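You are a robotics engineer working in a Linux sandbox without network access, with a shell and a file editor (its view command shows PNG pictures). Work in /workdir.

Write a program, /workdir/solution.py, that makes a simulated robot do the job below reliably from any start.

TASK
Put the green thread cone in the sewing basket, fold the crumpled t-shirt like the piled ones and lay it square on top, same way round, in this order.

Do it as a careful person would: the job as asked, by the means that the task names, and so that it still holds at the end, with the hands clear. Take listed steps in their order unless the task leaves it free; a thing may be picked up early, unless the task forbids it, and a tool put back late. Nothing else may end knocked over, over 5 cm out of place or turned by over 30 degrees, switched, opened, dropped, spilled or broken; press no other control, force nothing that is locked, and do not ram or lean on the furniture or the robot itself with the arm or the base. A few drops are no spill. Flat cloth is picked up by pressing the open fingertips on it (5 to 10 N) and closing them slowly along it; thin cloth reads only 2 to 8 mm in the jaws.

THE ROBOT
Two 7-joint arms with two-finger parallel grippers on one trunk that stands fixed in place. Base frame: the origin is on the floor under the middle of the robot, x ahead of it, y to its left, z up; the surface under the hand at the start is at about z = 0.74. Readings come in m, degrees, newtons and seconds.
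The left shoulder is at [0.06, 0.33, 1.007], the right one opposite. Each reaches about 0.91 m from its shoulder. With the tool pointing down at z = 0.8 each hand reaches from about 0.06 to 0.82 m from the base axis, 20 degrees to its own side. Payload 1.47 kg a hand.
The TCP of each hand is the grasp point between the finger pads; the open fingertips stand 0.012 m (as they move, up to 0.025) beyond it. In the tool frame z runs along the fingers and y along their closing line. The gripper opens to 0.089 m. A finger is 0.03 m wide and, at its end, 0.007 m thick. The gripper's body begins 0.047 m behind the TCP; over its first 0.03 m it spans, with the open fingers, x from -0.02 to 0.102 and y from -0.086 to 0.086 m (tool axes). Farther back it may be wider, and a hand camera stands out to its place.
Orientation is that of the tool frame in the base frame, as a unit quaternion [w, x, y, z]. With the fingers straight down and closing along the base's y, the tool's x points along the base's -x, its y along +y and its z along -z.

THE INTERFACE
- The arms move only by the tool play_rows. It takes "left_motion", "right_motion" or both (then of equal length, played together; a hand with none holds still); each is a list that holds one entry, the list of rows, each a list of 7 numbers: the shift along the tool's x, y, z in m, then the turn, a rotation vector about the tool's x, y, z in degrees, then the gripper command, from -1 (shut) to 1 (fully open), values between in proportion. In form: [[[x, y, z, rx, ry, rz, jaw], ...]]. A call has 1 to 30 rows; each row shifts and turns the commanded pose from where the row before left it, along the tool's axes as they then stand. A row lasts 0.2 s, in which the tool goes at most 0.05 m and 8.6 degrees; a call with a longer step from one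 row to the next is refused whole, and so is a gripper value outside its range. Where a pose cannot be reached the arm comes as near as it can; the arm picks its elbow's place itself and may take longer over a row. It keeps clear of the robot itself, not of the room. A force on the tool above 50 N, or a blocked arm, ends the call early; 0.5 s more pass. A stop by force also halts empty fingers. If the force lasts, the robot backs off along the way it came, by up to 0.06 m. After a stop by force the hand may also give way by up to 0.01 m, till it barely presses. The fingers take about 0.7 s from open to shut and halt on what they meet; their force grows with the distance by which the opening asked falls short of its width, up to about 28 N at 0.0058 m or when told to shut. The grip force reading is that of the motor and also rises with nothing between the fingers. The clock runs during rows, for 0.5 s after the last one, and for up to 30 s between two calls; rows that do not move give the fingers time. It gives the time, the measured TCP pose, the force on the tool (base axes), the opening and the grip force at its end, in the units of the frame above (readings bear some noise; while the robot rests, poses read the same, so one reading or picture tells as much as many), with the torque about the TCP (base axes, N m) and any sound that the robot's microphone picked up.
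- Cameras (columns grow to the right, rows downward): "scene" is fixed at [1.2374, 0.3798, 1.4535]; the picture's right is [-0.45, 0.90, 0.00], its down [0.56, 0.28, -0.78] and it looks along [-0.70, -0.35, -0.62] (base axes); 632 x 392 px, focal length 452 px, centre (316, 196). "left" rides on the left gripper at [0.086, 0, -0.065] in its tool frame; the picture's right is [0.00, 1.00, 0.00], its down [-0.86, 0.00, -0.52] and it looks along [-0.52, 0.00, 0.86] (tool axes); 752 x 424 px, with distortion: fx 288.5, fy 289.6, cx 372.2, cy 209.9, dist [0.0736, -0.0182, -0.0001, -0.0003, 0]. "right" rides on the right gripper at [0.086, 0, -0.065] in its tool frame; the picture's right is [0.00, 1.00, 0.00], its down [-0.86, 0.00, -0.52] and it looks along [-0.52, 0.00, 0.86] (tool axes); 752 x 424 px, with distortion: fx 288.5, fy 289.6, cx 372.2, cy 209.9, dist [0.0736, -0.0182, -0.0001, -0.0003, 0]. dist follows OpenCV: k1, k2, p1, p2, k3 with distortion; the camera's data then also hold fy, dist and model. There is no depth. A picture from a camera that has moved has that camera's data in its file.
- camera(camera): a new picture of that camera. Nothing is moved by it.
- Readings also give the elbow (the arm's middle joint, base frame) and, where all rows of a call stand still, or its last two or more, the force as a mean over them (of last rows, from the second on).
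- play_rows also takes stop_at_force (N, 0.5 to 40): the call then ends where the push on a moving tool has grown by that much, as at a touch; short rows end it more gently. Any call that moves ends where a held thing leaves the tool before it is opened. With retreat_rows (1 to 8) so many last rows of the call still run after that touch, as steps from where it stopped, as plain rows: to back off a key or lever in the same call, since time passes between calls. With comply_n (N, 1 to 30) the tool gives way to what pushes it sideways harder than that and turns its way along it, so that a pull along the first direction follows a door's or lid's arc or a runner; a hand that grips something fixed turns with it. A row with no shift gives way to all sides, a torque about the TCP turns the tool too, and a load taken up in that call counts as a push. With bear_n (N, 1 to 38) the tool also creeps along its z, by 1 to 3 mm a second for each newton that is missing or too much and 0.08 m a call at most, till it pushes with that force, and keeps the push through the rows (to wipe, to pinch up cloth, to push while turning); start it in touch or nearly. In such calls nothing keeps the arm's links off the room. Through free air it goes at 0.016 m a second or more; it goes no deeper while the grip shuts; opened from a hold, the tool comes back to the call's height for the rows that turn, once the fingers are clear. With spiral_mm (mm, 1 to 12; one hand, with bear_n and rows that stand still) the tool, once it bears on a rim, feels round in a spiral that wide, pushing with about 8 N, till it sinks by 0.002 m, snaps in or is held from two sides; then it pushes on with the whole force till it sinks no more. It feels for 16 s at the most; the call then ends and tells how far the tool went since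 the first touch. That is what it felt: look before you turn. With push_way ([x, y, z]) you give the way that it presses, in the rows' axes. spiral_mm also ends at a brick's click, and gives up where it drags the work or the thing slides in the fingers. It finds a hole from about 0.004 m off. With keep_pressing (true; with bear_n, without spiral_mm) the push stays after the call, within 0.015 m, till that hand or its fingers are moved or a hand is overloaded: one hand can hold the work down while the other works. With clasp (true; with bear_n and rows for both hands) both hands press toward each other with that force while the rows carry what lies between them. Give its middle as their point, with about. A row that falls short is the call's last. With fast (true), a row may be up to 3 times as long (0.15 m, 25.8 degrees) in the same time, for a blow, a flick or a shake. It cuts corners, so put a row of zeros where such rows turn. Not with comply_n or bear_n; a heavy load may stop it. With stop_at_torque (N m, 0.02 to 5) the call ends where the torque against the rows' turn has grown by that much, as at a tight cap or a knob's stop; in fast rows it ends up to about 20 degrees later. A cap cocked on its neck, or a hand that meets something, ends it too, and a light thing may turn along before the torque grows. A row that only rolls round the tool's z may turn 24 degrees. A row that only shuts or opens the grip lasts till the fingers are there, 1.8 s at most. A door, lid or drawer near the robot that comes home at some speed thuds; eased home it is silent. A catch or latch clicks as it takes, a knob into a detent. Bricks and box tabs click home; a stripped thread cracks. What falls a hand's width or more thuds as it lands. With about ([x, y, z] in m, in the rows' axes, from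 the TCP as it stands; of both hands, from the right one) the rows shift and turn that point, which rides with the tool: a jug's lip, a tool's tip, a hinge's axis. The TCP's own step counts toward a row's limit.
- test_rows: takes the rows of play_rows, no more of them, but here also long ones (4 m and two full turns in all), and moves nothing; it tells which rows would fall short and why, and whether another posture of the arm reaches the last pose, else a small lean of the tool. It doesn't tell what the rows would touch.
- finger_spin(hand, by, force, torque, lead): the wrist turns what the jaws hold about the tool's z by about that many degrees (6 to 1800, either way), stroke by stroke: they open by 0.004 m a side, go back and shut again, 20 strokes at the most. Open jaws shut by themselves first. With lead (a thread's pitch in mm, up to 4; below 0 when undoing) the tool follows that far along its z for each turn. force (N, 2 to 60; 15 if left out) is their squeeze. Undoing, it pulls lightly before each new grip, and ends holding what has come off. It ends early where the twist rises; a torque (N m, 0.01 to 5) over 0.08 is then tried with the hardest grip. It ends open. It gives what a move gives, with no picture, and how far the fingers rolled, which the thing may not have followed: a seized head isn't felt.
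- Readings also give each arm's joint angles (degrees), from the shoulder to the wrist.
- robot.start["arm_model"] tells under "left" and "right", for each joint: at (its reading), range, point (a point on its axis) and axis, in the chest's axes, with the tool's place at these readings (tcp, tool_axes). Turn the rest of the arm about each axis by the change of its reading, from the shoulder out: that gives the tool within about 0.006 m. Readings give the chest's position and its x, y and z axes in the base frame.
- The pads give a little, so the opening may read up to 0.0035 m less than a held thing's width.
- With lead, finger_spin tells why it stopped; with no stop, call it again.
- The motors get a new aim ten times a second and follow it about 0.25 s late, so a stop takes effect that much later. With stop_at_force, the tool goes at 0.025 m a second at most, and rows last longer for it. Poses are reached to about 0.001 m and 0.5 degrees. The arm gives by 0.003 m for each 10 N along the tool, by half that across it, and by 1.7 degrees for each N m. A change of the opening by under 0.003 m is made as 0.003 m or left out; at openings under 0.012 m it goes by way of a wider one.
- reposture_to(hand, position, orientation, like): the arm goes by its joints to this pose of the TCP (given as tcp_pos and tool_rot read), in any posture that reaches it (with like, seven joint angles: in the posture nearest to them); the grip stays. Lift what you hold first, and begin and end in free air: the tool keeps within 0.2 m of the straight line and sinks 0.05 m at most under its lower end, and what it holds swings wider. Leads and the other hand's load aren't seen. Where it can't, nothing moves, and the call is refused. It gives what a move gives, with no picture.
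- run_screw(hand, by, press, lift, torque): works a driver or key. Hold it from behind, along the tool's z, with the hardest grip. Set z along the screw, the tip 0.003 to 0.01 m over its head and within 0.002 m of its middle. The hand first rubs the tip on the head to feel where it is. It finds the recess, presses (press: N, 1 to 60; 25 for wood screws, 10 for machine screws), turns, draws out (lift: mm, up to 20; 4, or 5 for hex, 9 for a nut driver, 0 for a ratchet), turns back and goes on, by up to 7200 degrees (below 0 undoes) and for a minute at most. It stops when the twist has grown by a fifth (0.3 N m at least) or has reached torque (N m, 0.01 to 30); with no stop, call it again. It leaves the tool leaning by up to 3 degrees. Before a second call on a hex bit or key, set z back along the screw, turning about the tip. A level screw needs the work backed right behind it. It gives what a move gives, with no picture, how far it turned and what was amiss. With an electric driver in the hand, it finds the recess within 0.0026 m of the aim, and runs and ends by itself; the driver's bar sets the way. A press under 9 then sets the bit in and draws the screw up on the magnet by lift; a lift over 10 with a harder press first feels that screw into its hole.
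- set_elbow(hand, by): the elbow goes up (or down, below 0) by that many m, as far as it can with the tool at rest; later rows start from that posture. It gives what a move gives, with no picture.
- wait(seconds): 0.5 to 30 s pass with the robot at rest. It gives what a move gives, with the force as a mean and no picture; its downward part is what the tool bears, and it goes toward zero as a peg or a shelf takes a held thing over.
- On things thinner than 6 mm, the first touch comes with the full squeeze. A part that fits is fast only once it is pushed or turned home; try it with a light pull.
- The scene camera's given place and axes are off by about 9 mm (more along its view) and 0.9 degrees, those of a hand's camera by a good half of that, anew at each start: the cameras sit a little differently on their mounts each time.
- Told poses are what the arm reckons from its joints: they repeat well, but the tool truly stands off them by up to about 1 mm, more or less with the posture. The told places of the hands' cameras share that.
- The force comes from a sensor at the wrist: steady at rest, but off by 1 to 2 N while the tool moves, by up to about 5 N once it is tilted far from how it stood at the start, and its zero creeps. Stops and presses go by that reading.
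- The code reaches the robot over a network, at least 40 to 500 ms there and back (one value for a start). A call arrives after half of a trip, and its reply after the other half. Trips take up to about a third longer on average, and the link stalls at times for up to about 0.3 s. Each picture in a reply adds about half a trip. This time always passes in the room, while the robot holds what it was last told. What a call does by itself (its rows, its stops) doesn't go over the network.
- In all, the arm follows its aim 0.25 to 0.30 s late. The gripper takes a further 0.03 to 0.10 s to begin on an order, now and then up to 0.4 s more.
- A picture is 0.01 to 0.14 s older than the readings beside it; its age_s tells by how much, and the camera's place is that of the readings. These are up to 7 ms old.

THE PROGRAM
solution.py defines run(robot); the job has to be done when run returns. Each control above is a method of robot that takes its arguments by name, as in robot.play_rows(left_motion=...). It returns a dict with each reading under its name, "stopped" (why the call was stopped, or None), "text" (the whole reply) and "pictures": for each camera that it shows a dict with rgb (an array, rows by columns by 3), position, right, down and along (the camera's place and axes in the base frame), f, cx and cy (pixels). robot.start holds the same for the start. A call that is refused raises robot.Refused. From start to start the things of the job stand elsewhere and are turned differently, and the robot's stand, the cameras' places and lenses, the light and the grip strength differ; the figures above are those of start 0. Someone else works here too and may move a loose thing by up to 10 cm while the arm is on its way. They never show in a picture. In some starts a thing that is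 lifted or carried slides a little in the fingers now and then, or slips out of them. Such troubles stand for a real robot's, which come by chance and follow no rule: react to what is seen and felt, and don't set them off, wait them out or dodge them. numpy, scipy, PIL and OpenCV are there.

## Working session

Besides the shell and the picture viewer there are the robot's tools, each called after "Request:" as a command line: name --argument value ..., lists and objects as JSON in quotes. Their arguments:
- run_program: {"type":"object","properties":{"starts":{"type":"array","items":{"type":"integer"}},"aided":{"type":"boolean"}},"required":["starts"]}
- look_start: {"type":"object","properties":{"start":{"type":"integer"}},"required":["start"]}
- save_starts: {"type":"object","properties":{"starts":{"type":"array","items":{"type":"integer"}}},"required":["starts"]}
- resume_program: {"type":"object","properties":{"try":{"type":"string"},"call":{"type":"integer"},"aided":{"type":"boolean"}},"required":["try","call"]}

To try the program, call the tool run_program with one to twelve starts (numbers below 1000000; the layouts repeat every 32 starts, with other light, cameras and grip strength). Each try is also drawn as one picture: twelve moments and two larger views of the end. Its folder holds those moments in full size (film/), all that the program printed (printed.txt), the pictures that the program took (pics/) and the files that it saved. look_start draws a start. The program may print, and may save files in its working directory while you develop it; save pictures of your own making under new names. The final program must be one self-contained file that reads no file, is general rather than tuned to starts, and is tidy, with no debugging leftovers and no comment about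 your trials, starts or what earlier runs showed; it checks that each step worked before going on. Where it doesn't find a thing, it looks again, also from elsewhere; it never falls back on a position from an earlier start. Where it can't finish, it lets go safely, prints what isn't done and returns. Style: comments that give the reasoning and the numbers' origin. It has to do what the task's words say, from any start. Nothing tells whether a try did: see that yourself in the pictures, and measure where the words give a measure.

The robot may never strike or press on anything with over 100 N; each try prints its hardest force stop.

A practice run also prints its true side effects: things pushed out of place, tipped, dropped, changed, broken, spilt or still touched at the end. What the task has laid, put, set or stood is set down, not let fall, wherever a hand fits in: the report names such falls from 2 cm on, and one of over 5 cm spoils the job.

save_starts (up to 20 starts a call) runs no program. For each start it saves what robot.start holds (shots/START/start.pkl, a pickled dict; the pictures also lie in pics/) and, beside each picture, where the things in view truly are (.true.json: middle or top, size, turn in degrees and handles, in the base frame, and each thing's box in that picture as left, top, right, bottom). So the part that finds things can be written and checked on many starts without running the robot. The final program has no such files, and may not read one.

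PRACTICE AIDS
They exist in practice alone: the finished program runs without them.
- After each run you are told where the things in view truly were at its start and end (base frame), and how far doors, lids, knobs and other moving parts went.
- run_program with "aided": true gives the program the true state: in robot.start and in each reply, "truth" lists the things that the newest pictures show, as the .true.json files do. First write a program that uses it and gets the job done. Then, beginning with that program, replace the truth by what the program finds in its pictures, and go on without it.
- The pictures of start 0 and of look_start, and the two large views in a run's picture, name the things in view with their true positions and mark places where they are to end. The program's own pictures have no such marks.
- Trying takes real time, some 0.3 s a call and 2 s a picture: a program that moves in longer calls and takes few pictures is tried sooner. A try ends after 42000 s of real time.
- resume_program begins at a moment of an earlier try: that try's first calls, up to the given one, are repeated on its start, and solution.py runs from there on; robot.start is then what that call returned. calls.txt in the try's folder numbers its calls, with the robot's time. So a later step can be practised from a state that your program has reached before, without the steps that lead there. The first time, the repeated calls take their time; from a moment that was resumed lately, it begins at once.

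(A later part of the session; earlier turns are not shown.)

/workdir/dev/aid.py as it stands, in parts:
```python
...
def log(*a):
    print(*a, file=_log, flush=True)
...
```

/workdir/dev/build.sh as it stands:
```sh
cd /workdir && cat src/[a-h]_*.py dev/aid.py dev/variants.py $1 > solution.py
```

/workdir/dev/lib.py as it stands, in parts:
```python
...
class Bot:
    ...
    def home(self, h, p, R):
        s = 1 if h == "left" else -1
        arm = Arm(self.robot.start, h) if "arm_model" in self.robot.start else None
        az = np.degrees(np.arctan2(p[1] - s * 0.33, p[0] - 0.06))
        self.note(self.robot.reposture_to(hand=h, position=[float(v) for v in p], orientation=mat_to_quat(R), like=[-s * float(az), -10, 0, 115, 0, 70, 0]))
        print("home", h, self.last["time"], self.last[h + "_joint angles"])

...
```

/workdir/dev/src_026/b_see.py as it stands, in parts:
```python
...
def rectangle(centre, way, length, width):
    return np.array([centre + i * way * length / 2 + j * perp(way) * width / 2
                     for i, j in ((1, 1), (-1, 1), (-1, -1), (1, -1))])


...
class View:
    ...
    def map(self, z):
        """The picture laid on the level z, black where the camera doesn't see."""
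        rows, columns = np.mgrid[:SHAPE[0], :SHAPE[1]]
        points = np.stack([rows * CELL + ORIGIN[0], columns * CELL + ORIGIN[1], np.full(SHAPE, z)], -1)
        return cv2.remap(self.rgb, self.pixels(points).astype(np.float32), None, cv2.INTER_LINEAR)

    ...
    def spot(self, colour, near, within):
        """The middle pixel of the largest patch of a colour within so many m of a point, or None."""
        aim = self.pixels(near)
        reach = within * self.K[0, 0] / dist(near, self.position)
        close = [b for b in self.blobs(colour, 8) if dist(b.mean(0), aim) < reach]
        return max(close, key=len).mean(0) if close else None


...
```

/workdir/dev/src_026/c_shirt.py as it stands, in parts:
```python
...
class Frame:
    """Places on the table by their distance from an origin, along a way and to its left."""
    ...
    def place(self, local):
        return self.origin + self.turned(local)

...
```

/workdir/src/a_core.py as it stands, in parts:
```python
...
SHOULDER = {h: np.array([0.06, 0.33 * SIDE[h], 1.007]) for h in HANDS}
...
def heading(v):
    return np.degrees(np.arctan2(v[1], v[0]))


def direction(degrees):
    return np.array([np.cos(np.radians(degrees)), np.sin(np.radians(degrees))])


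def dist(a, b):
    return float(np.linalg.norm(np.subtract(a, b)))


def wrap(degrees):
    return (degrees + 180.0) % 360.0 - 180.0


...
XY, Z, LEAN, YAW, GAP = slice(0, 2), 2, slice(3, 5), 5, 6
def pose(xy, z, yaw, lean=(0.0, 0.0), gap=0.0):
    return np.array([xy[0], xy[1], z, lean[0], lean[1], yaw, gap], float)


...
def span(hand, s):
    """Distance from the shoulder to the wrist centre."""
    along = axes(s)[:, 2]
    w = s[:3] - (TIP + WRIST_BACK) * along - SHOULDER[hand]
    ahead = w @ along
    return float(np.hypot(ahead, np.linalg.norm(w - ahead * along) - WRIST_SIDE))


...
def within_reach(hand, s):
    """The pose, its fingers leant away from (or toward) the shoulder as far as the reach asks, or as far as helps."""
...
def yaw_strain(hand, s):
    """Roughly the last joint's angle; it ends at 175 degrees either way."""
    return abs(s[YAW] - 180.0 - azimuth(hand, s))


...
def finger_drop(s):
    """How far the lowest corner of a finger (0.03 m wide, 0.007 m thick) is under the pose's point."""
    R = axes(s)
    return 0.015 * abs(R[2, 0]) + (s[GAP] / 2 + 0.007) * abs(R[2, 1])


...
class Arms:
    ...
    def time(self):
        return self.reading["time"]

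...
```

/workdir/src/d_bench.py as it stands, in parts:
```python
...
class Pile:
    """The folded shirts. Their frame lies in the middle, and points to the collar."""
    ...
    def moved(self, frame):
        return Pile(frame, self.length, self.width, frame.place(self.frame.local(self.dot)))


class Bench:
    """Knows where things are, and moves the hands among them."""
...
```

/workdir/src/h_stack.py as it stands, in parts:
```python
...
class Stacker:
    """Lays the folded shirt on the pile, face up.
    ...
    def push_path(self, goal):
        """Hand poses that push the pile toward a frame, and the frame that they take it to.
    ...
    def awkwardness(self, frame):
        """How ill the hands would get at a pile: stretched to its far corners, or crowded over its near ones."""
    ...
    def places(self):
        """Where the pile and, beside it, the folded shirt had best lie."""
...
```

```bash
cd /workdir; grep -n -E "TROUBLE|PAIR|EDGE|BAND" runs/027_start8/log.txt | cut -c1-220; n=$(grep -n "fell short" runs/027_start8/log.txt | head -1 | cut -d: -f1); sed -n "$((n-16)),$((n+12))p" runs/027_start8/log.txt | cut -c1-330
```

```text
70:   PAIR [141, 152] (6, [([0.0, 0.0, 194.0], [0.0, 0.0, 194.0]), ([0.0, -0.0, 177.0], [0.0, -0.0, 177.0])])
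84:   PAIR [132, 145] (12, [([0.0, -0.0, 168.0], [0.0, -0.0, 168.0]), ([0.0, -0.0, 135.0], [0.0, -0.0, 135.0])])
94:   PAIR [151, 32] (70, [([-0.0, 0.0, 271.0], [-0.0, 0.0, 271.0]), ([2.0, 30.0, 267.0], [4.0, 31.0, 267.0])])
95:   PAIR [35, 148] (58, [([4.0, -20.0, 102.0], [6.0, -20.0, 102.0]), ([0.0, -0.0, 106.0], [0.0, -0.0, 106.0])])
109:   PAIR [31, 64] (10, [([0.0, -0.0, 170.0], [0.0, 0.0, 170.0]), ([0.0, -0.0, 170.0], [0.0, -0.0, 170.0])])
125:   PAIR [372, 135] (18, [([0.0, 0.0, 196.0], [-1.0, 22.0, 196.0]), ([-10.0, -3.0, 196.0], [-16.0, 21.0, 196.0])])
126:   PAIR [45, 133] (135, [([34.0, 21.0, 211.0], [27.0, 45.0, 211.0]), ([34.0, 21.0, 211.0], [27.0, 45.0, 211.0])])
137:   EDGE 1 86 [0.091 0.092 0.098 0.101 0.101]
138:   PAIR [45, 103] (88, [([29.0, -7.0, 166.0], [36.0, -31.0, 166.0]), ([0.0, 0.0, 196.0], [7.0, -24.0, 196.0])])
139:   PAIR [225, 175] (58, [([38.0, 11.0, 196.0], [42.0, -0.0, 196.0]), ([0.0, 0.0, 196.0], [25.0, -8.0, 196.0])])
149:   TROUBLE an arm fell short of its goal move release fold
152:   TROUBLE an arm fell short of its goal move let_go pile_shirt
161:   PAIR [33, 152] (85, [([6.0, -29.0, 101.0], [8.0, -30.0, 101.0]), ([0.0, -0.0, 98.0], [0.0, -0.0, 98.0])])
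162:   PAIR [130, 10] (98, [([0.0, 0.0, 248.0], [0.0, 0.0, 248.0]), ([22.0, 33.0, 236.0], [22.0, 33.0, 236.0])])
166:   TROUBLE a hand missed the cloth take g step
175:   PAIR [31, 152] (85, [([7.0, -29.0, 104.0], [7.0, -29.0, 104.0]), ([0.0, -0.0, 94.0], [0.0, -0.0, 94.0])])
176:   PAIR [130, 10] (98, [([0.0, 0.0, 244.0], [0.0, 0.0, 244.0]), ([21.0, 34.0, 239.0], [21.0, 34.0, 239.0])])
183:   TROUBLE stopped in row 13 (left hand): the held thing left the tool; the commanded pose is now the measured one move through lift
194:   PAIR [133, 144] (12, [([0.0, -0.0, 148.0], [0.0, 0.0, 148.0]), ([0.0, -0.0, 147.0], [0.0, -0.0, 147.0])])
208:   PAIR [145, 42] (19, [([0.0, 0.0, 248.0], [0.0, 0.0, 248.0]), ([8.0, 5.0, 213.0], [10.0, 6.0, 213.0])])
222:   PAIR [102, 145] (19, [([0.0, -0.0, 139.0], [2.0, 0.0, 139.0]), ([0.0, -0.0, 126.0], [0.0, -0.0, 126.0])])
236:   PAIR [37, 59] (7, [([0.0, -0.0, 175.0], [0.0, 0.0, 175.0]), ([0.0, -0.0, 175.0], [0.0, -0.0, 175.0])])
250:   PAIR [357, 138] (18, [([0.0, 0.0, 194.0], [3.0, 21.0, 194.0]), ([-10.0, -2.0, 194.0], [-16.0, 22.0, 194.0])])
251:   PAIR [21, 121] (135, [([35.0, 19.0, 209.0], [29.0, 44.0, 209.0]), ([35.0, 19.0, 209.0], [29.0, 44.0, 209.0])])
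263:   EDGE 1 85 [0.096 0.102 0.104 0.107 0.108]
264:   PAIR [81, 106] (72, [([29.0, 7.0, 193.0], [35.0, -18.0, 193.0]), ([0.0, 0.0, 193.0], [3.0, -12.0, 193.0])])
265:   PAIR [225, 171] (60, [([19.0, 5.0, 193.0], [25.0, -20.0, 193.0]), ([10.0, 2.0, 193.0], [27.0, -14.0, 193.0])])
275:   TROUBLE an arm fell short of its goal move go go_alone
284:   PAIR [92, 144] (23, [([0.0, -0.0, 106.0], [4.0, -1.0, 106.0]), ([0.0, -0.0, 148.0], [0.0, -0.0, 148.0])])
288:   TROUBLE a hand missed the cloth take g step
297:   PAIR [96, 141] (23, [([0.0, -0.0, 110.0], [2.0, -0.0, 110.0]), ([0.0, -0.0, 142.0], [0.0, -0.0, 142.0])])
301:   TROUBLE a hand missed the cloth take g step
310:   PAIR [100, 141] (23, [([0.0, -0.0, 109.0], [2.0, -0.0, 109.0]), ([0.0, -0.0, 147.0], [0.0, -0.0, 147.0])])
318:   TROUBLE stopped in row 7 (left hand): the held thing left the tool; the commanded pose is now the measured one move through lay
339:   PAIR [141, 152] (5, [([0.0, 0.0, 182.0], [0.0, 0.0, 182.0]), ([0.0, 0.0, 213.0], [0.0, 0.0, 213.0])])
353:   PAIR [145, 91] (12, [([-0.0, 0.0, 274.0], [-0.0, 0.0, 274.0]), ([0.0, -0.0, 177.0], [4.0, 1.0, 177.0])])
367:   PAIR [15, 149] (60, [([8.0, -39.0, 101.0], [8.0, -39.0, 101.0]), ([0.0, -0.0, 101.0], [0.0, -0.0, 101.0])])
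368:   PAIR [152, 34] (72, [([-0.0, 0.0, 281.0], [-0.0, 0.0, 281.0]), ([2.0, 30.0, 266.0], [4.0, 31.0, 266.0])])
384:   PAIR [33, 57] (8, [([0.0, -0.0, 180.0], [0.0, 0.0, 180.0]), ([0.0, -0.0, 180.0], [0.0, -0.0, 180.0])])
399:   PAIR [357, 145] (18, [([0.0, 0.0, 190.0], [3.0, 21.0, 190.0]), ([-10.0, -2.0, 190.0], [-14.0, 23.0, 190.0])])
400:   PAIR [54, 121] (108, [([10.0, 2.0, 190.0], [5.0, 26.0, 190.0]), ([23.0, 19.0, 220.0], [19.0, 44.0, 220.0])])
411:   EDGE 1 86 [0.088 0.092 0.095 0.099 0.1  ]
412:   PAIR [90, 112] (66, [([20.0, -2.0, 174.0], [24.0, -27.0, 174.0]), ([0.0, 0.0, 189.0], [4.0, -25.0, 189.0])])
413:   PAIR [232, 165] (52, [([20.0, 3.0, 189.0], [24.0, -22.0, 189.0]), ([0.0, 0.0, 189.0], [17.0, -16.0, 189.0])])
424:   BAND [0.327 0.009] 8.4 length 0.431 width 0.186 bulge 0.009
425:   PAIR [120, 159] (58, [([5.0, 1.0, 263.0], [-15.0, -7.0, 263.0]), ([4.0, 11.0, 98.0], [-7.0, 17.0, 98.0])])
436:   BAND [0.468 0.03 ] 8.2 length 0.247 width 0.185 bulge 0.005
467:   BAND [ 0.689 -0.003] 178.3 length 0.244 width 0.190 bulge 0.004
141 play go_alone:802 t=241.1 r=3 l[0.42  0.494 1.065] F[-0.4  0.4  0. ] w0.0888 j[ -7 -17 -15 117  -4  79   4] r[0.461 0.044 1.247] F[ 0.5 -0.9 -0.7] w0.0888 j[ 30  10  24  65 -19  91  50]
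142 repo untwist:315 t=242.8 r=1 r[0.461 0.043 1.247] F[ 0.8 -1.1 -0.5] w0.0888 j[ 64   9 -17  66 -11  89  46]
143 came fold_sides:1567 right [([[0.385, -0.133, 0.752], [0.331, 0.053, 0.761], [0.638, 0.139, 0.767], [0.722, -0.138, 0.748]], [0.75, 0.119, 0.742], 0.75, 0.775)]
   FIT score 0.67 hem 0 sleeves 0 area 0.113 angle 16 face_up False [0.339 0.005]
   EDGE 1 86 [0.091 0.092 0.098 0.101 0.101]
   PAIR [45, 103] (88, [([29.0, -7.0, 166.0], [36.0, -31.0, 166.0]), ([0.0, 0.0, 196.0], [7.0, -24.0, 196.0])])
   PAIR [225, 175] (58, [([38.0, 11.0, 196.0], [42.0, -0.0, 196.0]), ([0.0, 0.0, 196.0], [25.0, -8.0, 196.0])])
144 test pinch:916 left hand would fall short: row 7 (row 7: the arm would meet the other arm; short by 0.013 m and 1.0 degrees; another posture of the arm reaches the last pose)
146 play pinch:916 t=252.7 r=5 l[ 0.392 -0.126  0.788] F[-1.9  1.7 -1.9] w0.0400 j[ 26  44  49 108 -82  72 134] r[ 0.692 -0.123  0.947] F[ 0.4 -0.3 -0.5] w0.0440 j[ 31  40 -21  67  14  72  -3]
147 play pinch:916 t=254.1 r=3 l[ 0.392 -0.126  0.788] F[-2.3  1.5 -2. ] w0.0400 j[ 26  44  49 108 -82  72 134] r[ 0.716 -0.14   0.789] F[0.5 0.3 0.1] w0.0400 j[ 26  56 -17  64  16  62  -7]
148 play press:908 t=256.3 r=21 l[ 0.392 -0.126  0.77 ] F[-2.1  1.9  1.6] w0.0400 j[ 27  46  47 107 -84  72 135] r[ 0.716 -0.141  0.767] F[0.  0.5 2.1] w0.0400 j[ 26  58 -16  65  16  60  -7]
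149 play pinch:923 t=257.9 r=22 l[ 0.387 -0.111  0.77 ] F[-1.2  0.5  2.8] w0.0032 j[ 25  44  48 111 -84  70 136] r[ 0.711 -0.124  0.768] F[ 0.3 -0.9  3.2] w0.0027 j[ 27  58 -16  64  16  60  -6]
150 play fold:1512 t=264.8 r=87 l[ 0.37  -0.048  0.778] F[-2.7  1.1 -1.6] w0.0032 j[126  43 -65 140 -21   4 111] r[0.625 0.14  0.787] F[ 1.5 -1.2 -0.3] w0.0027 j[ 60  64 -27  58  -1  52  34]
151 play fold:1515 t=266.7 r=23 l[ 0.364 -0.029  0.779] F[-2.2  1.3 -1.8] w0.0200 j[129  43 -67 144 -21   2 111] r[0.62  0.158 0.787] F[ 1.1 -1.5 -0.5] w0.0200 j[ 62  65 -27  58  -1  50  36]
152 play release:940 t=268.5 r=14 l[ 0.331 -0.028  0.86 ] F[-2.5  1.1 -1.9] w0.0300 j[155  32 -90 148 -22  16 106] r[0.598 0.165 0.89 ] F[ 1.3 -1.4 -1.1] w0.0300 j[ 65  55 -30  59   0  59  33] 
   !! left hand out of reach, approached as far as the arm can: row 5 (row 5: the arm would meet the other arm; short by 0.015 m and 0.0 degrees)
   TROUBLE an arm fell short of its goal move release fold
153 play let_go:955 t=269.9 r=1 l[ 0.331 -0.028  0.863] F[-2.6  0.9 -2. ] w0.0500 j[156  32 -91 148 -22  17 105] 
   !! left hand out of reach, approached as far as the arm can: row 3 (row 3: the arm would meet the other arm; short by 0.023 m and 0.0 degrees)
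   TROUBLE an arm fell short of its goal move let_go pile_shirt
154 play let_go:955 t=271.5 r=1 r[0.598 0.166 0.913] F[ 0.6 -1.2 -0.4] w0.0500 j[ 65  54 -30  57   0  62  33]
155 repo let_go:956 t=274.6 r=2 r[ 0.42  -0.3    1.065] F[ 0.3 -0.2 -0.6] w0.0500 j[  4 -23   0 123   0  80  29]
156 play go_alone:802 t=275.8 r=1 l[ 0.33  -0.028  0.959] F[-2.3  1.3 -2.2] w0.0300 j[ 176   35 -113  144   -9   30   87]
157 repo go_alone:802 t=280.5 r=3 l[0.42  0.494 1.065] F[-0.4  0.1  0. ] w0.0300 j[-24 -16  -1 118   0  78   1]
159 play go_alone:802 t=284.4 r=2 l[0.42  0.494 1.065] F[-0.1  0.  -0.2] w0.0888 j[-23 -16  -1 118   0  78   1] r[0.412 0.047 1.271] F[ 0.9 -1.9 -0.7] w0.0888 j[ 18  -4  34  80 -14  81  52]
160 repo untwist:315 t=285.8 r=1 r[0.412 0.046 1.271] F[ 0.4 -1.8 -0.7] w0.0888 j[ 48  -4   6  80 -16  81  53]
161 came run:1447 right [([[0.361, -0.045, 0.763], [0.332, 0.05, 0.76], [0.645, 0.149, 0.758], [0.638, 0.15, 0.771]], [0.749, 0.118, 0.742], 0.54, 0.775)]
   FIT score 0.52 hem 0 sleeves 0 area 0.080 angle 17 face_up None [ 0.355 -0.051]
   PAIR [33, 152] (85, [([6.0, -29.0, 101.0], [8.0, -30.0, 101.0]), ([0.0, -0.0, 98.0], [0.0, -0.0, 98.0])])
```

```bash
cd /workdir; ls shots | tr '\n' ' '; ls shots/14 shots/14/pics; python3 - <<'E'
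import pickle,glob,json,re
import numpy as np
L=pickle.load(open('dev/layouts.pkl','rb'))
for n in range(32):
    T={}
    for f in glob.glob(f'shots/{n}/pics/*.true.json'):
        j=json.load(open(f)); j=j['things'] if isinstance(j,dict) and 'things' in j else j
        for t in j: T.setdefault(t['name'],[]).append(t)
    p=max(T.get('folded yellow t-shirt',[]),key=lambda t:t['centre'][2],default=None)
    s=''
    for d in sorted(glob.glob(f'runs/02[4-7]_start{n}/log.txt')):
        for l in open(d):
            if 'SURVEY' in l:
                q=eval(l.split('SURVEY')[1]); s='%s %.0f edge %.2f'%(q['pile']['centre'],np.degrees(np.arctan2(*q['pile']['up'][::-1])),q['edge'])
    print(n,np.round(L[n]['pile'],3),round(L[n]['pyaw']),'edge %.2f'%L[n]['edge'],'|',p and (p['centre'],p['yaw']),'|',s)
E
```

```text
0 1 10 11 12 13 14 15 16 17 18 19 2 20 21 22 23 24 25 26 27 28 29 3 30 31 4 5 6 7 8 9 shots/14:
pics
start.pkl

shots/14/pics:
000_left.json
000_left.png
000_left.true.json
000_right.json
000_right.png
000_right.true.json
000_scene.json
000_scene.png
000_scene.true.json
0 [ 0.732 -0.452] -21 edge 0.34 | None | [0.7306, -0.4504] -22 edge 0.34
1 [ 0.466 -0.429] 22 edge 0.19 | ([0.466, -0.429, 0.771], -68.0) | [0.4647, -0.4271] 21 edge 0.19
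2 [ 0.597 -0.295] -17 edge 0.36 | ([0.597, -0.295, 0.771], -107.0) | [0.5954, -0.2944] -18 edge 0.34
3 [ 0.671 -0.396] -10 edge 0.29 | None | [0.6703, -0.3944] -11 edge 0.29
4 [ 0.565 -0.485] -2 edge 0.19 | ([0.565, -0.485, 0.771], -92.0) | 
5 [ 0.528 -0.43 ] 0 edge 0.25 | None | [0.5029, -0.4398] 22 edge 0.24
6 [ 0.573 -0.43 ] 3 edge 0.23 | ([0.573, -0.43, 0.771], -87.0) | 
7 [ 0.462 -0.333] 13 edge 0.20 | ([0.462, -0.333, 0.771], -77.0) | 
8 [ 0.554 -0.288] 22 edge 0.26 | ([0.554, -0.288, 0.771], -68.0) | [0.5488, -0.2882] 21 edge 0.24
9 [ 0.372 -0.43 ] 35 edge 0.19 | ([0.372, -0.43, 0.771], -55.0) | [0.3715, -0.4313] 34 edge 0.20
10 [ 0.604 -0.355] -16 edge 0.25 | None | 
11 [ 0.45  -0.304] -22 edge 0.21 | ([0.45, -0.304, 0.771], -112.0) | 
12 [ 0.402 -0.501] 11 edge 0.19 | ([0.402, -0.501, 0.771], -79.0) | [0.4015, -0.4998] 9 edge 0.19
13 [ 0.549 -0.405] -22 edge 0.19 | ([0.549, -0.405, 0.771], -112.0) | [0.5491, -0.4022] -24 edge 0.19
14 [ 0.601 -0.485] 0 edge 0.40 | None | [0.7668, -0.4896] 17 edge 0.39
15 [ 0.451 -0.432] 73 edge 0.20 | None | [0.4565, -0.4313] -12 edge 0.19
16 [ 0.334 -0.401] -2 edge 0.19 | ([0.334, -0.401, 0.771], -92.0) | [0.3305, -0.4005] -3 edge 0.19
17 [ 0.552 -0.363] -6 edge 0.20 | ([0.552, -0.363, 0.771], -96.0) | 
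18 [ 0.572 -0.518] 10 edge 0.32 | None | [0.5873, -0.5462] 24 edge 0.34
19 [ 0.548 -0.544] -3 edge 0.23 | ([0.548, -0.544, 0.771], -93.0) | 
20 [ 0.492 -0.503] 3 edge 0.28 | ([0.492, -0.503, 0.771], -87.0) | 
21 [ 0.655 -0.534] -6 edge 0.39 | None | 
22 [ 0.668 -0.588] -26 edge 0.29 | None | [0.6676, -0.5868] -27 edge 0.29
23 [ 0.539 -0.305] -1 edge 0.20 | ([0.539, -0.305, 0.771], -91.0) | 
24 [ 0.702 -0.455] -29 edge 0.38 | None | [0.704, -0.4638] -30 edge 0.39
25 [ 0.479 -0.493] -8 edge 0.16 | ([0.479, -0.493, 0.771], -98.0) | [0.4774, -0.4924] -9 edge 0.19
26 [ 0.657 -0.168] 11 edge 0.39 | ([0.657, -0.168, 0.771], -79.0) | [0.6558, -0.167] 9 edge 0.39
27 [ 0.535 -0.22 ] 3 edge 0.24 | ([0.535, -0.22, 0.771], -87.0) | 
28 [ 0.525 -0.468] 30 edge 0.24 | ([0.525, -0.468, 0.771], -60.0) | [0.5228, -0.4678] 29 edge 0.24
29 [ 0.644 -0.253] -11 edge 0.29 | ([0.644, -0.253, 0.771], -101.0) | 
30 [ 0.548 -0.289] 23 edge 0.29 | ([0.548, -0.289, 0.771], -67.0) | 
31 [ 0.64  -0.271] 5 edge 0.28 | ([0.64, -0.271, 0.771], -85.0) | [0.637, -0.2708] 4 edge 0.29
```

```bash
cd /workdir; sed -n 264,282p runs/027_start8/log.txt | cut -c1-330; grep -hE "PLACES|SLID|STACK" runs/027_start*/log.txt runs/026_start*/log.txt | cut -c1-120 | head -90
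```

```text
   PAIR [81, 106] (72, [([29.0, 7.0, 193.0], [35.0, -18.0, 193.0]), ([0.0, 0.0, 193.0], [3.0, -12.0, 193.0])])
   PAIR [225, 171] (60, [([19.0, 5.0, 193.0], [25.0, -20.0, 193.0]), ([10.0, 2.0, 193.0], [27.0, -14.0, 193.0])])
250 play pinch:916 t=481.9 r=5 l[ 0.394 -0.126  0.789] F[-1.1  1.  -0.9] w0.0400 j[ 18  40  47 108 -63  55 114] r[ 0.715 -0.095  0.913] F[ 0.4 -1.2 -1. ] w0.0396 j[ 32  42 -19  70  13  59   0]
251 play pinch:916 t=483.3 r=5 l[ 0.394 -0.126  0.789] F[-1.1  0.9 -0.7] w0.0400 j[ 18  40  47 108 -63  55 114] r[ 0.716 -0.095  0.787] F[-0.2 -1.3 -0.9] w0.0396 j[ 31  51 -16  76  15  45  -1]
252 play press:908 t=484.7 r=14 l[ 0.394 -0.126  0.77 ] F[-1.3  0.8  1.5] w0.0400 j[ 20  42  45 108 -65  54 115] r[ 0.716 -0.094  0.77 ] F[-0.6 -1.2  2.7] w0.0396 j[ 31  52 -15  76  15  43  -1]
253 play pinch:923 t=486.3 r=25 l[ 0.39  -0.109  0.77 ] F[-1.1 -0.2  3.1] w0.0032 j[ 18  39  46 112 -65  51 116] r[ 0.712 -0.077  0.77 ] F[ 0.2 -1.7  3. ] w0.0040 j[ 32  53 -15  75  15  43   0]
254 play fold:1512 t=490.9 r=78 l[ 0.373 -0.035  0.778] F[-2.   0.1 -0.3] w0.0032 j[ 93  25 -47 148 -30 -20  98] r[0.67  0.081 0.789] F[ 0.7 -1.3  0.2] w0.0036 j[ 57  66 -31  58  -2  53  33]
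255 play fold:1515 t=492.8 r=23 l[ 0.368 -0.016  0.778] F[-1.8  0.1 -1. ] w0.0204 j[ 94  24 -50 152 -29 -23  96] r[0.665 0.1   0.789] F[ 0.9 -1.7 -0.6] w0.0196 j[ 58  66 -31  57  -2  52  35]
256 play release:940 t=496.3 r=29 l[0.348 0.001 0.88 ] F[-1.8  0.2 -0.9] w0.0304 j[ 164   26 -102  152   70   12   13] r[0.643 0.111 0.89 ] F[ 0.8 -1.7 -0.8] w0.0296 j[ 62  56 -32  59  -3  60  33]
257 play go_alone:802 t=497.3 r=1 l[0.348 0.001 0.931] F[-1.3  0.2 -0.6] w0.0300 j[ 170   39 -114  151   63   27   20] 
   !! left hand out of reach, approached as far as the arm can: row 2 (row 2: the arm would meet the other arm; short by 0.03 m and 0.0 degrees)
   TROUBLE an arm fell short of its goal move go go_alone
258 play let_go:955 t=498.7 r=1 l[0.347 0.002 0.931] F[-1.6  0.3 -0.9] w0.0500 j[ 170   39 -114  151   63   27   20]
259 repo let_go:956 t=503.9 r=4 l[0.42  0.495 1.065] F[-0.2  0.4  0.4] w0.0504 j[-24 -16  -1 118   0  79   0]
260 play let_go:955 t=506.5 r=2 r[0.643 0.112 0.911] F[ 0.8 -1.7 -0.9] w0.0496 j[ 61  55 -32  56  -4  63  32]
261 repo let_go:956 t=508.8 r=2 r[ 0.42  -0.3    1.065] F[ 0.4 -0.3 -1. ] w0.0496 j[  4 -23   0 124   0  79  30]
263 play go_alone:802 t=511.9 r=2 l[0.42  0.495 1.065] F[-0.2  0.5  0.3] w0.0888 j[-24 -16  -1 118   0  79   1] r[0.412 0.047 1.27 ] F[ 0.2 -1.6 -0.7] w0.0888 j[ 18  -4  34  80 -14  80  52]
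264 repo untwist:315 t=513.4 r=1 r[0.412 0.046 1.27 ] F[ 0.5 -1.6 -0.9] w0.0888 j[ 47  -4   7  80 -16  81  53]
265 came run:1447 right [([[0.353, -0.016, 0.757], [0.341, 0.057, 0.766], [0.67, 0.147, 0.758], [0.659, 0.067, 0.769]], [0.752, 0.121, 0.742], 0.53, 0.779)]
   PLACES [ 0.401 -0.5  ] 10 -> [ 0.418 -0.422] 6 [0.57 0.  ] awk 0.00
   SLID [ 0.418 -0.422] 6 goal [ 0.418 -0.422] 6
   STACK [ 0.438 -0.411] 5
   SLID [ 0.401 -0.5  ] 10 goal [ 0.401 -0.5  ] 10
   STACK [ 0.429 -0.485] 4
   PLACES [ 0.767 -0.489] 17 -> [ 0.665 -0.294] 39 [0.572 0.   ] awk 0.03
   SLID [ 0.823 -0.415] 39 goal [ 0.665 -0.294] 39
   STACK [ 0.824 -0.428] 34
   SLID [ 0.827 -0.488] 19 goal [ 0.767 -0.489] 17
   STACK [ 0.834 -0.483] 25
   STACK [ 0.834 -0.483] 24
   STACK [ 0.835 -0.482] 25
   STACK [ 0.835 -0.483] 25
   STACK [ 0.835 -0.482] 25
   PLACES [ 0.457 -0.431] -12 -> [ 0.464 -0.372] -3 [0.57 0.  ] awk 0.04
   SLID [ 0.464 -0.372] -3 goal [ 0.464 -0.372] -3
   STACK [ 0.476 -0.372] 0
   SLID [ 0.457 -0.431] -11 goal [ 0.457 -0.431] -12
   STACK [ 0.466 -0.431] -15
   PLACES [ 0.587 -0.546] 24 -> [ 0.514 -0.382] 24 [0.57 0.  ] awk 0.00
   SLID [ 0.514 -0.382] 24 goal [ 0.514 -0.382] 24
   STACK [ 0.527 -0.379] 27
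   SLID [ 0.587 -0.546] 24 goal [ 0.587 -0.546] 24
   STACK [ 0.596 -0.541] 23
   PLACES [ 0.595 -0.295] -18 -> [ 0.598 -0.235] -9 [0.57  0.026] awk 0.04
   SLID [ 0.598 -0.235] -9 goal [ 0.598 -0.235] -9
   STACK [ 0.609 -0.23 ] -9
   SLID [ 0.595 -0.295] -16 goal [ 0.595 -0.295] -18
   STACK [ 0.605 -0.288] -21
   PLACES [ 0.667 -0.587] -26 -> [ 0.595 -0.316] 16 [ 0.57  -0.047] awk 0.03
   SLID [ 0.595 -0.316] 16 goal [ 0.595 -0.316] 16
   STACK [ 0.618 -0.305] 18
   SLID [ 0.667 -0.587] -26 goal [ 0.667 -0.587] -26
   STACK [ 0.666 -0.578] -28
   PLACES [ 0.704 -0.463] -30 -> [ 0.68  -0.245] 3 [0.57  0.004] awk 0.19
   SLID [ 0.68  -0.245] 3 goal [ 0.68  -0.245] 3
   STACK [ 0.698 -0.244] 10
   SLID [ 0.704 -0.463] -30 goal [ 0.704 -0.463] -30
   STACK [ 0.703 -0.458] -29
   PLACES [ 0.477 -0.493] -9 -> [ 0.48  -0.393] 6 [0.57 0.  ] awk 0.02
   SLID [ 0.48  -0.393] 6 goal [ 0.48  -0.393] 6
   STACK [ 0.503 -0.384] 0
   SLID [ 0.477 -0.493] -9 goal [ 0.477 -0.493] -9
   STACK [ 0.507 -0.491] -15
   PLACES [ 0.656 -0.168] 10 -> [ 0.656 -0.168] 10 [0.57  0.092] awk 0.04
   PLACES [ 0.503 -0.44 ] 21 -> [ 0.489 -0.402] 19 [0.57 0.  ] awk 0.00
   SLID [ 0.489 -0.402] 19 goal [ 0.489 -0.402] 19
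   STACK [ 0.484 -0.398] 19
   SLID [ 0.503 -0.44 ] 21 goal [ 0.503 -0.44 ] 21
   STACK [ 0.496 -0.431] 16
   PLACES [ 0.549 -0.288] 21 -> [ 0.549 -0.288] 21 [0.57 0.  ] awk 0.04
   PLACES [ 0.372 -0.431] 34 -> [ 0.362 -0.312] 16 [0.57 0.  ] awk 0.13
   SLID [ 0.362 -0.312] 16 goal [ 0.362 -0.312] 16
   STACK [ 0.366 -0.308] 13
   SLID [ 0.372 -0.431] 34 goal [ 0.372 -0.431] 34
   STACK [ 0.391 -0.415] 30
   PLACES [ 0.73  -0.451] -22 -> [ 0.663 -0.22 ] 14 [0.57  0.043] awk 0.05
   SLID [ 0.663 -0.22 ] 14 goal [ 0.663 -0.22 ] 14
   STACK [ 0.678 -0.22 ] 18
   SLID [ 0.73  -0.451] -22 goal [ 0.73  -0.451] -22
   STACK [ 0.718 -0.446] -21
   PLACES [ 0.717 -0.447] -20 -> [ 0.654 -0.236] 13 [0.57  0.025] awk 0.06
   PLACES [ 0.464 -0.427] 21 -> [ 0.464 -0.427] 21 [0.57 0.  ] awk 0.01
   PLACES [ 0.549 -0.403] -23 -> [ 0.558 -0.283] -5 [0.57 0.  ] awk 0.04
   SLID [ 0.558 -0.283] -5 goal [ 0.558 -0.283] -5
   STACK [ 0.559 -0.281] -5
   SLID [ 0.549 -0.403] -23 goal [ 0.549 -0.403] -23
   STACK [ 0.547 -0.394] -28
   PLACES [ 0.332 -0.405] 0 -> [ 0.332 -0.405] 0 [0.57 0.  ] awk 0.16
   PLACES [ 0.704 -0.463] -31 -> [ 0.682 -0.244] 2 [0.57  0.004] awk 0.18
   SLID [ 0.682 -0.244] 2 goal [ 0.682 -0.244] 2
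   STACK [ 0.694 -0.246] 8
   SLID [ 0.704 -0.463] -31 goal [ 0.704 -0.463] -31
   STACK [ 0.693 -0.455] -30
   PLACES [ 0.692 -0.453] -31 -> [ 0.669 -0.234] 2 [0.57  0.014] awk 0.15
   SLID [ 0.669 -0.234] 2 goal [ 0.669 -0.234] 2
   PLACES [ 0.656 -0.168] 11 -> [ 0.656 -0.168] 11 [0.57  0.092] awk 0.04
   PLACES [ 0.523 -0.468] 29 -> [ 0.494 -0.415] 29 [0.57 0.  ] awk 0.00
   SLID [ 0.494 -0.415] 29 goal [ 0.494 -0.415] 29
   STACK [ 0.483 -0.418] 29
   SLID [ 0.523 -0.468] 29 goal [ 0.523 -0.468] 29
   STACK [ 0.508 -0.462] 24
   PLACES [ 0.67  -0.394] -11 -> [ 0.623 -0.262] 10 [0.57  0.001] awk 0.05
   SLID [ 0.623 -0.262] 10 goal [ 0.623 -0.262] 10
   STACK [ 0.634 -0.257] 13
   SLID [ 0.67  -0.394] -11 goal [ 0.67  -0.394] -11
   STACK [ 0.664 -0.386] -11
   PLACES [ 0.636 -0.269] 3 -> [ 0.636 -0.269] 3 [0.57 0.  ] awk 0.13
   PLACES [ 0.372 -0.432] 34 -> [ 0.362 -0.312] 16 [0.57 0.  ] awk 0.13
   SLID [ 0.362 -0.312] 16 goal [ 0.362 -0.312] 16
```

```bash
cd /workdir; rm -rf dev/src_027; cp -r src dev/src_027; python3 - <<'E'
import pickle,glob,numpy as np
L=pickle.load(open('dev/layouts.pkl','rb'))
for n in range(32):
    for d in sorted(glob.glob(f'runs/02[4-7]_start{n}/log.txt')):
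        for l in open(d):
            if 'SURVEY' in l:
                q=eval(l.split('SURVEY')[1]); L[n]['pile']=np.array(q['pile']['centre']); L[n]['pyaw']=np.degrees(np.arctan2(*q['pile']['up'][::-1]))
pickle.dump(L,open('dev/layouts.pkl','wb'))
E
cat > /tmp/pl.py <<'E'
import glob,pickle,sys,time
exec(''.join(open(f).read() for f in sorted(glob.glob((sys.argv[1])+'/[a-h]_*.py'))))
L=pickle.load(open('dev/layouts.pkl','rb'))
for n in map(int,sys.argv[2:]) if len(sys.argv)>2 else range(32):
    l=L[n]; st=pickle.load(open(f'shots/{n}/start.pkl','rb'))
    b=Bench(type('R',(),dict(start=st))()); b.edge=l['edge']; b.basket=rectangle(l['basket'],direction(l['byaw']),.145,.185); b.pile_top=0.782
    b.pile=Pile(Frame(l['pile'],l['pyaw']),0.22,0.183,l['pile']); b.centre[1]=(b.basket[:,1].min()+b.pile.outline[:,1].max())/2
    S=Stacker(b); t0=time.time(); f,spot=S.places(); home=b.pile.frame; t=time.time()-t0
    s='%d %s %.0f -> %s %.0f spot %s awk %.2f t %.1f'%(n,home.origin.round(3),home.angle,f.origin.round(3),f.angle,spot.round(2),S.awkwardness(f),t)
    if dist(f.origin,home.origin)>0.01:
        try: p,e=S.push_path(f)
        except TypeError: p,e=S.push_path(b.pile,f)
        s+=' | off %.3f gap %.3f drop %.3f lean %s %s'%(dist(e.origin,f.origin),p[1][GAP],max(finger_drop(q) for q in p[1:-1]),p[1][LEAN].round(),p[-2][LEAN].round())
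        b.pile=b.pile.moved(f)
        try: p,e=S.push_path(home)
        except TypeError: p,e=S.push_path(b.pile,home)
        s+=' | back '+('NONE' if p is None else 'off %.3f %.0f gap %.3f drop %.3f'%(dist(e.origin,home.origin),wrap(e.angle-home.angle),p[1][GAP],max(finger_drop(q) for q in p[1:-1])))
    print(s,flush=True)
E
python3 /tmp/pl.py dev/src_027
```

```text
0 [ 0.731 -0.45 ] -22 -> [ 0.664 -0.22 ] 14 spot [0.57 0.04] awk 0.05 t 0.9 | off 0.000 gap 0.075 drop 0.007 lean [ 9. 12.] [-4. 15.] | back off 0.000 0 gap 0.075 drop 0.009
1 [ 0.465 -0.427] 21 -> [ 0.465 -0.427] 21 spot [0.57 0.  ] awk 0.01 t 0.5
2 [ 0.595 -0.294] -18 -> [ 0.599 -0.235] -9 spot [0.57 0.03] awk 0.04 t 0.4 | off 0.000 gap 0.075 drop 0.004 lean [ 5. 14.] [ 2. 15.] | back off 0.000 0 gap 0.075 drop 0.004
3 [ 0.67  -0.394] -11 -> [ 0.623 -0.263] 10 spot [0.57 0.  ] awk 0.05 t 0.6 | off 0.000 gap 0.075 drop 0.004 lean [ 3. 15.] [-3. 15.] | back off 0.000 0 gap 0.075 drop 0.004
4 [ 0.565 -0.485] -2 -> [ 0.511 -0.378] 16 spot [0.57 0.  ] awk 0.00 t 0.5 | off 0.000 gap 0.075 drop 0.004 lean [ 1. 15.] [-4. 14.] | back off 0.000 0 gap 0.075 drop 0.004
5 [ 0.503 -0.44 ] 22 -> [ 0.489 -0.402] 20 spot [0.57 0.  ] awk 0.00 t 0.5 | off 0.000 gap 0.075 drop 0.004 lean [-6. 14.] [-5. 14.] | back off 0.000 0 gap 0.075 drop 0.004
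6 [ 0.573 -0.43 ] 3 -> [ 0.534 -0.36 ] 15 spot [0.57 0.  ] awk 0.00 t 0.5 | off 0.000 gap 0.075 drop 0.004 lean [-1. 15.] [-4. 14.] | back off 0.000 0 gap 0.075 drop 0.004
7 [ 0.462 -0.333] 13 -> [ 0.462 -0.333] 13 spot [0.57 0.  ] awk 0.04 t 0.5
8 [ 0.549 -0.288] 21 -> [ 0.549 -0.288] 21 spot [0.57 0.  ] awk 0.04 t 0.5
9 [ 0.372 -0.431] 34 -> [ 0.372 -0.431] 34 spot [0.57 0.  ] awk 0.24 t 0.6
10 [ 0.604 -0.355] -16 -> [ 0.601 -0.255] -1 spot [0.57 0.  ] awk 0.04 t 0.5 | off 0.000 gap 0.075 drop 0.004 lean [ 4. 14.] [ 0. 15.] | back off 0.000 0 gap 0.075 drop 0.004
11 [ 0.45  -0.304] -22 -> [ 0.45  -0.304] -22 spot [0.57 0.  ] awk 0.04 t 0.4
12 [ 0.402 -0.5  ] 9 -> [ 0.419 -0.422] 5 spot [0.57 0.  ] awk 0.00 t 0.5 | off 0.000 gap 0.075 drop 0.004 lean [-2. 15.] [-1. 15.] | back off 0.000 0 gap 0.075 drop 0.004
13 [ 0.549 -0.402] -24 -> [ 0.559 -0.283] -6 spot [0.57 0.  ] awk 0.04 t 0.6 | off 0.000 gap 0.075 drop 0.004 lean [ 6. 14.] [ 1. 15.] | back off 0.000 0 gap 0.075 drop 0.004
14 [ 0.767 -0.49 ] 17 -> [ 0.645 -0.307] 50 spot [0.58 0.  ] awk 0.00 t 1.0 | off 0.199 gap 0.075 drop 0.005 lean [14.  4.] [12. 11.] | back off 0.000 0 gap 0.075 drop 0.004
15 [ 0.456 -0.431] -12 -> [ 0.464 -0.372] -3 spot [0.57 0.  ] awk 0.04 t 0.5 | off 0.000 gap 0.075 drop 0.004 lean [ 3. 15.] [ 1. 15.] | back off 0.000 0 gap 0.075 drop 0.004
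16 [ 0.33 -0.4 ] -3 -> [ 0.33 -0.4 ] -3 spot [0.57 0.  ] awk 0.15 t 0.5
17 [ 0.552 -0.363] -6 -> [ 0.555 -0.303] 0 spot [0.57 0.  ] awk 0.04 t 0.5 | off 0.000 gap 0.075 drop 0.004 lean [ 2. 15.] [ 0. 15.] | back off 0.000 0 gap 0.075 drop 0.004
18 [ 0.587 -0.546] 24 -> [ 0.513 -0.382] 24 spot [ 0.57 -0.  ] awk 0.00 t 0.8 | off 0.000 gap 0.075 drop 0.006 lean [ 1. 10.] [-6. 14.] | back off 0.000 0 gap 0.075 drop 0.004
19 [ 0.548 -0.544] -3 -> [ 0.529 -0.365] 15 spot [ 0.57 -0.01] awk 0.00 t 0.6 | off 0.000 gap 0.075 drop 0.004 lean [ 1. 15.] [-4. 14.] | back off 0.000 0 gap 0.075 drop 0.004
20 [ 0.492 -0.503] 3 -> [ 0.474 -0.405] 18 spot [0.57 0.  ] awk 0.00 t 0.6 | off 0.000 gap 0.075 drop 0.004 lean [-1. 15.] [-5. 14.] | back off 0.000 0 gap 0.075 drop 0.004
21 [ 0.655 -0.534] -6 -> [ 0.562 -0.335] 16 spot [0.57 0.  ] awk 0.00 t 0.9 | off 0.000 gap 0.075 drop 0.009 lean [ 9. 11.] [-4. 14.] | back off 0.000 0 gap 0.075 drop 0.004
22 [ 0.668 -0.587] -27 -> [ 0.598 -0.316] 15 spot [ 0.57 -0.05] awk 0.03 t 1.2 | off 0.000 gap 0.075 drop 0.007 lean [10. 11.] [-4. 14.] | back off 0.000 0 gap 0.075 drop 0.004
23 [ 0.539 -0.305] -1 -> [ 0.539 -0.305] -1 spot [0.57 0.  ] awk 0.04 t 0.4
24 [ 0.704 -0.464] -30 -> [ 0.678 -0.245] 3 spot [0.57 0.  ] awk 0.18 t 1.0 | off 0.000 gap 0.075 drop 0.004 lean [ 7. 13.] [-1. 15.] | back off 0.000 0 gap 0.075 drop 0.008
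25 [ 0.477 -0.492] -9 -> [ 0.481 -0.392] 6 spot [0.57 0.  ] awk 0.02 t 0.5 | off 0.000 gap 0.075 drop 0.004 lean [ 2. 15.] [-1. 15.] | back off 0.000 0 gap 0.075 drop 0.004
26 [ 0.656 -0.167] 9 -> [ 0.656 -0.167] 9 spot [0.57 0.09] awk 0.04 t 0.5
27 [ 0.535 -0.22 ] 3 -> [ 0.535 -0.22 ] 3 spot [0.57 0.03] awk 0.04 t 0.5
28 [ 0.523 -0.468] 29 -> [ 0.494 -0.415] 29 spot [0.57 0.  ] awk 0.00 t 0.6 | off 0.000 gap 0.075 drop 0.004 lean [-7. 13.] [-7. 13.] | back off 0.000 0 gap 0.075 drop 0.004
29 [ 0.644 -0.253] -11 -> [ 0.64  -0.193] -2 spot [0.57 0.06] awk 0.04 t 0.5 | off 0.000 gap 0.075 drop 0.004 lean [ 3. 15.] [ 1. 15.] | back off 0.000 0 gap 0.075 drop 0.004
30 [ 0.548 -0.289] 23 -> [ 0.548 -0.289] 23 spot [0.57 0.  ] awk 0.04 t 0.4
31 [ 0.637 -0.271] 4 -> [ 0.637 -0.271] 4 spot [0.57 0.  ] awk 0.13 t 0.5
```

```bash
cd /workdir; cat > /tmp/p14.py <<'E'
import glob,pickle,sys,time
exec(''.join(open(f).read() for f in sorted(glob.glob('src/[a-h]_*.py'))))
L=pickle.load(open('dev/layouts.pkl','rb')); n=14
l=L[n]; st=pickle.load(open(f'shots/{n}/start.pkl','rb'))
b=Bench(type('R',(),dict(start=st))()); b.edge=l['edge']; b.pile_top=0.782
pile=b.pile=Pile(Frame(l['pile'],l['pyaw']),0.22,0.183,l['pile'])
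start=pile.frame
for face in (90,180):
  for gap in (0.075,0.05):
    for aside in (-0.03,0,0.03):
      for lean0 in (15,0):
        frame=Frame(start.origin,start.angle+face); depth=(pile.width if face%180 else pile.length)/2
        xy=frame.place((-depth-0.016-0.025,aside)); plain=180+heading(pile.centre-SHOULDER['right'][:2]); yaw=plain+wrap(start.angle+face-plain)
        s=within_reach('right',pose(xy,0.74,yaw,lean0*frame.up,gap))
        print(face,gap,aside,lean0,s.round(3),'span %.3f drop %.3f strain %.0f push-lean %.0f'%(span('right',s),finger_drop(s),yaw_strain('right',s),s[LEAN]@direction(s[YAW])))
S=Stacker(b)
for x,y,a in [(0.665,-0.294,39),(0.68,-0.25,17),(0.66,-0.27,25),(0.70,-0.25,10),(0.72,-0.2,10)]:
    print(x,y,a,S.awkwardness(Frame((x,y),a)))
E
python3 /tmp/p14.py
```

```text
90 0.075 -0.03 15 [ 8.35000e-01 -6.07000e-01  7.40000e-01  3.32240e+01  8.48000e-01
  1.07199e+02  7.50000e-02] span 0.624 drop 0.026 strain 49 push-lean -9
90 0.075 -0.03 0 [ 8.35000e-01 -6.07000e-01  7.40000e-01  2.82450e+01 -1.01110e+01
  1.07199e+02  7.50000e-02] span 0.625 drop 0.022 strain 53 push-lean -18
90 0.075 0 15 [ 8.06000e-01 -6.16000e-01  7.40000e-01  2.73090e+01  2.15100e+00
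  1.07199e+02  7.50000e-02] span 0.621 drop 0.021 strain 48 push-lean -6
90 0.075 0 0 [ 8.06000e-01 -6.16000e-01  7.40000e-01  2.24080e+01 -8.59600e+00
  1.07199e+02  7.50000e-02] span 0.621 drop 0.018 strain 52 push-lean -15
90 0.075 0.03 15 [ 7.77000e-01 -6.25000e-01  7.40000e-01  2.14600e+01  3.67800e+00
  1.07199e+02  7.50000e-02] span 0.621 drop 0.017 strain 46 push-lean -3
90 0.075 0.03 0 [ 7.77000e-01 -6.25000e-01  7.40000e-01  1.66470e+01 -6.84700e+00
  1.07199e+02  7.50000e-02] span 0.620 drop 0.014 strain 50 push-lean -11
90 0.05 -0.03 15 [ 8.35000e-01 -6.07000e-01  7.40000e-01  3.32240e+01  8.48000e-01
  1.07199e+02  5.00000e-02] span 0.624 drop 0.019 strain 49 push-lean -9
90 0.05 -0.03 0 [ 8.35000e-01 -6.07000e-01  7.40000e-01  2.82450e+01 -1.01110e+01
  1.07199e+02  5.00000e-02] span 0.625 drop 0.017 strain 53 push-lean -18
90 0.05 0 15 [ 8.06000e-01 -6.16000e-01  7.40000e-01  2.73090e+01  2.15100e+00
  1.07199e+02  5.00000e-02] span 0.621 drop 0.016 strain 48 push-lean -6
90 0.05 0 0 [ 8.06000e-01 -6.16000e-01  7.40000e-01  2.24080e+01 -8.59600e+00
  1.07199e+02  5.00000e-02] span 0.621 drop 0.014 strain 52 push-lean -15
90 0.05 0.03 15 [ 7.77000e-01 -6.25000e-01  7.40000e-01  2.14600e+01  3.67800e+00
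  1.07199e+02  5.00000e-02] span 0.621 drop 0.012 strain 46 push-lean -3
90 0.05 0.03 0 [ 7.77000e-01 -6.25000e-01  7.40000e-01  1.66470e+01 -6.84700e+00
  1.07199e+02  5.00000e-02] span 0.620 drop 0.011 strain 50 push-lean -11
180 0.075 -0.03 15 [ 9.02000e-01 -4.16000e-01  7.40000e-01  3.93900e+01 -9.94000e+00
  1.97199e+02  7.50000e-02] span 0.623 drop 0.023 strain 21 push-lean -35
180 0.075 -0.03 0 [ 9.02000e-01 -4.16000e-01  7.40000e-01  3.97920e+01 -4.07700e+00
  1.97199e+02  7.50000e-02] span 0.623 drop 0.020 strain 23 push-lean -37
180 0.075 0 15 [ 9.11000e-01 -4.45000e-01  7.40000e-01  4.51310e+01 -1.24670e+01
  1.97199e+02  7.50000e-02] span 0.625 drop 0.027 strain 23 push-lean -39
180 0.075 0 0 [ 9.11000e-01 -4.45000e-01  7.40000e-01  4.55860e+01 -6.15700e+00
  1.97199e+02  7.50000e-02] span 0.625 drop 0.023 strain 25 push-lean -42
180 0.075 0.03 15 [ 9.20000e-01 -4.74000e-01  7.40000e-01  6.26050e+01 -1.72840e+01
  1.97199e+02  7.50000e-02] span 0.632 drop 0.033 strain 25 push-lean -55
180 0.075 0.03 0 [ 9.20000e-01 -4.74000e-01  7.40000e-01  7.69350e+01 -1.28480e+01
  1.97199e+02  7.50000e-02] span 0.636 drop 0.033 strain 27 push-lean -70
180 0.05 -0.03 15 [ 9.02000e-01 -4.16000e-01  7.40000e-01  3.93900e+01 -9.94000e+00
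  1.97199e+02  5.00000e-02] span 0.623 drop 0.019 strain 21 push-lean -35
180 0.05 -0.03 0 [ 9.02000e-01 -4.16000e-01  7.40000e-01  3.97920e+01 -4.07700e+00
  1.97199e+02  5.00000e-02] span 0.623 drop 0.017 strain 23 push-lean -37
180 0.05 0 15 [ 9.11000e-01 -4.45000e-01  7.40000e-01  4.51310e+01 -1.24670e+01
  1.97199e+02  5.00000e-02] span 0.625 drop 0.022 strain 23 push-lean -39
180 0.05 0 0 [ 9.11000e-01 -4.45000e-01  7.40000e-01  4.55860e+01 -6.15700e+00
  1.97199e+02  5.00000e-02] span 0.625 drop 0.019 strain 25 push-lean -42
180 0.05 0.03 15 [ 9.20000e-01 -4.74000e-01  7.40000e-01  6.26050e+01 -1.72840e+01
  1.97199e+02  5.00000e-02] span 0.632 drop 0.027 strain 25 push-lean -55
180 0.05 0.03 0 [ 9.20000e-01 -4.74000e-01  7.40000e-01  7.69350e+01 -1.28480e+01
  1.97199e+02  5.00000e-02] span 0.636 drop 0.027 strain 27 push-lean -70
0.665 -0.294 39 0.027689503895917067
0.68 -0.25 17 0.09014801573975044
0.66 -0.27 25 0.03499511051830728
0.7 -0.25 10 0.17093747248316293
0.72 -0.2 10 0.16283873310471303
```

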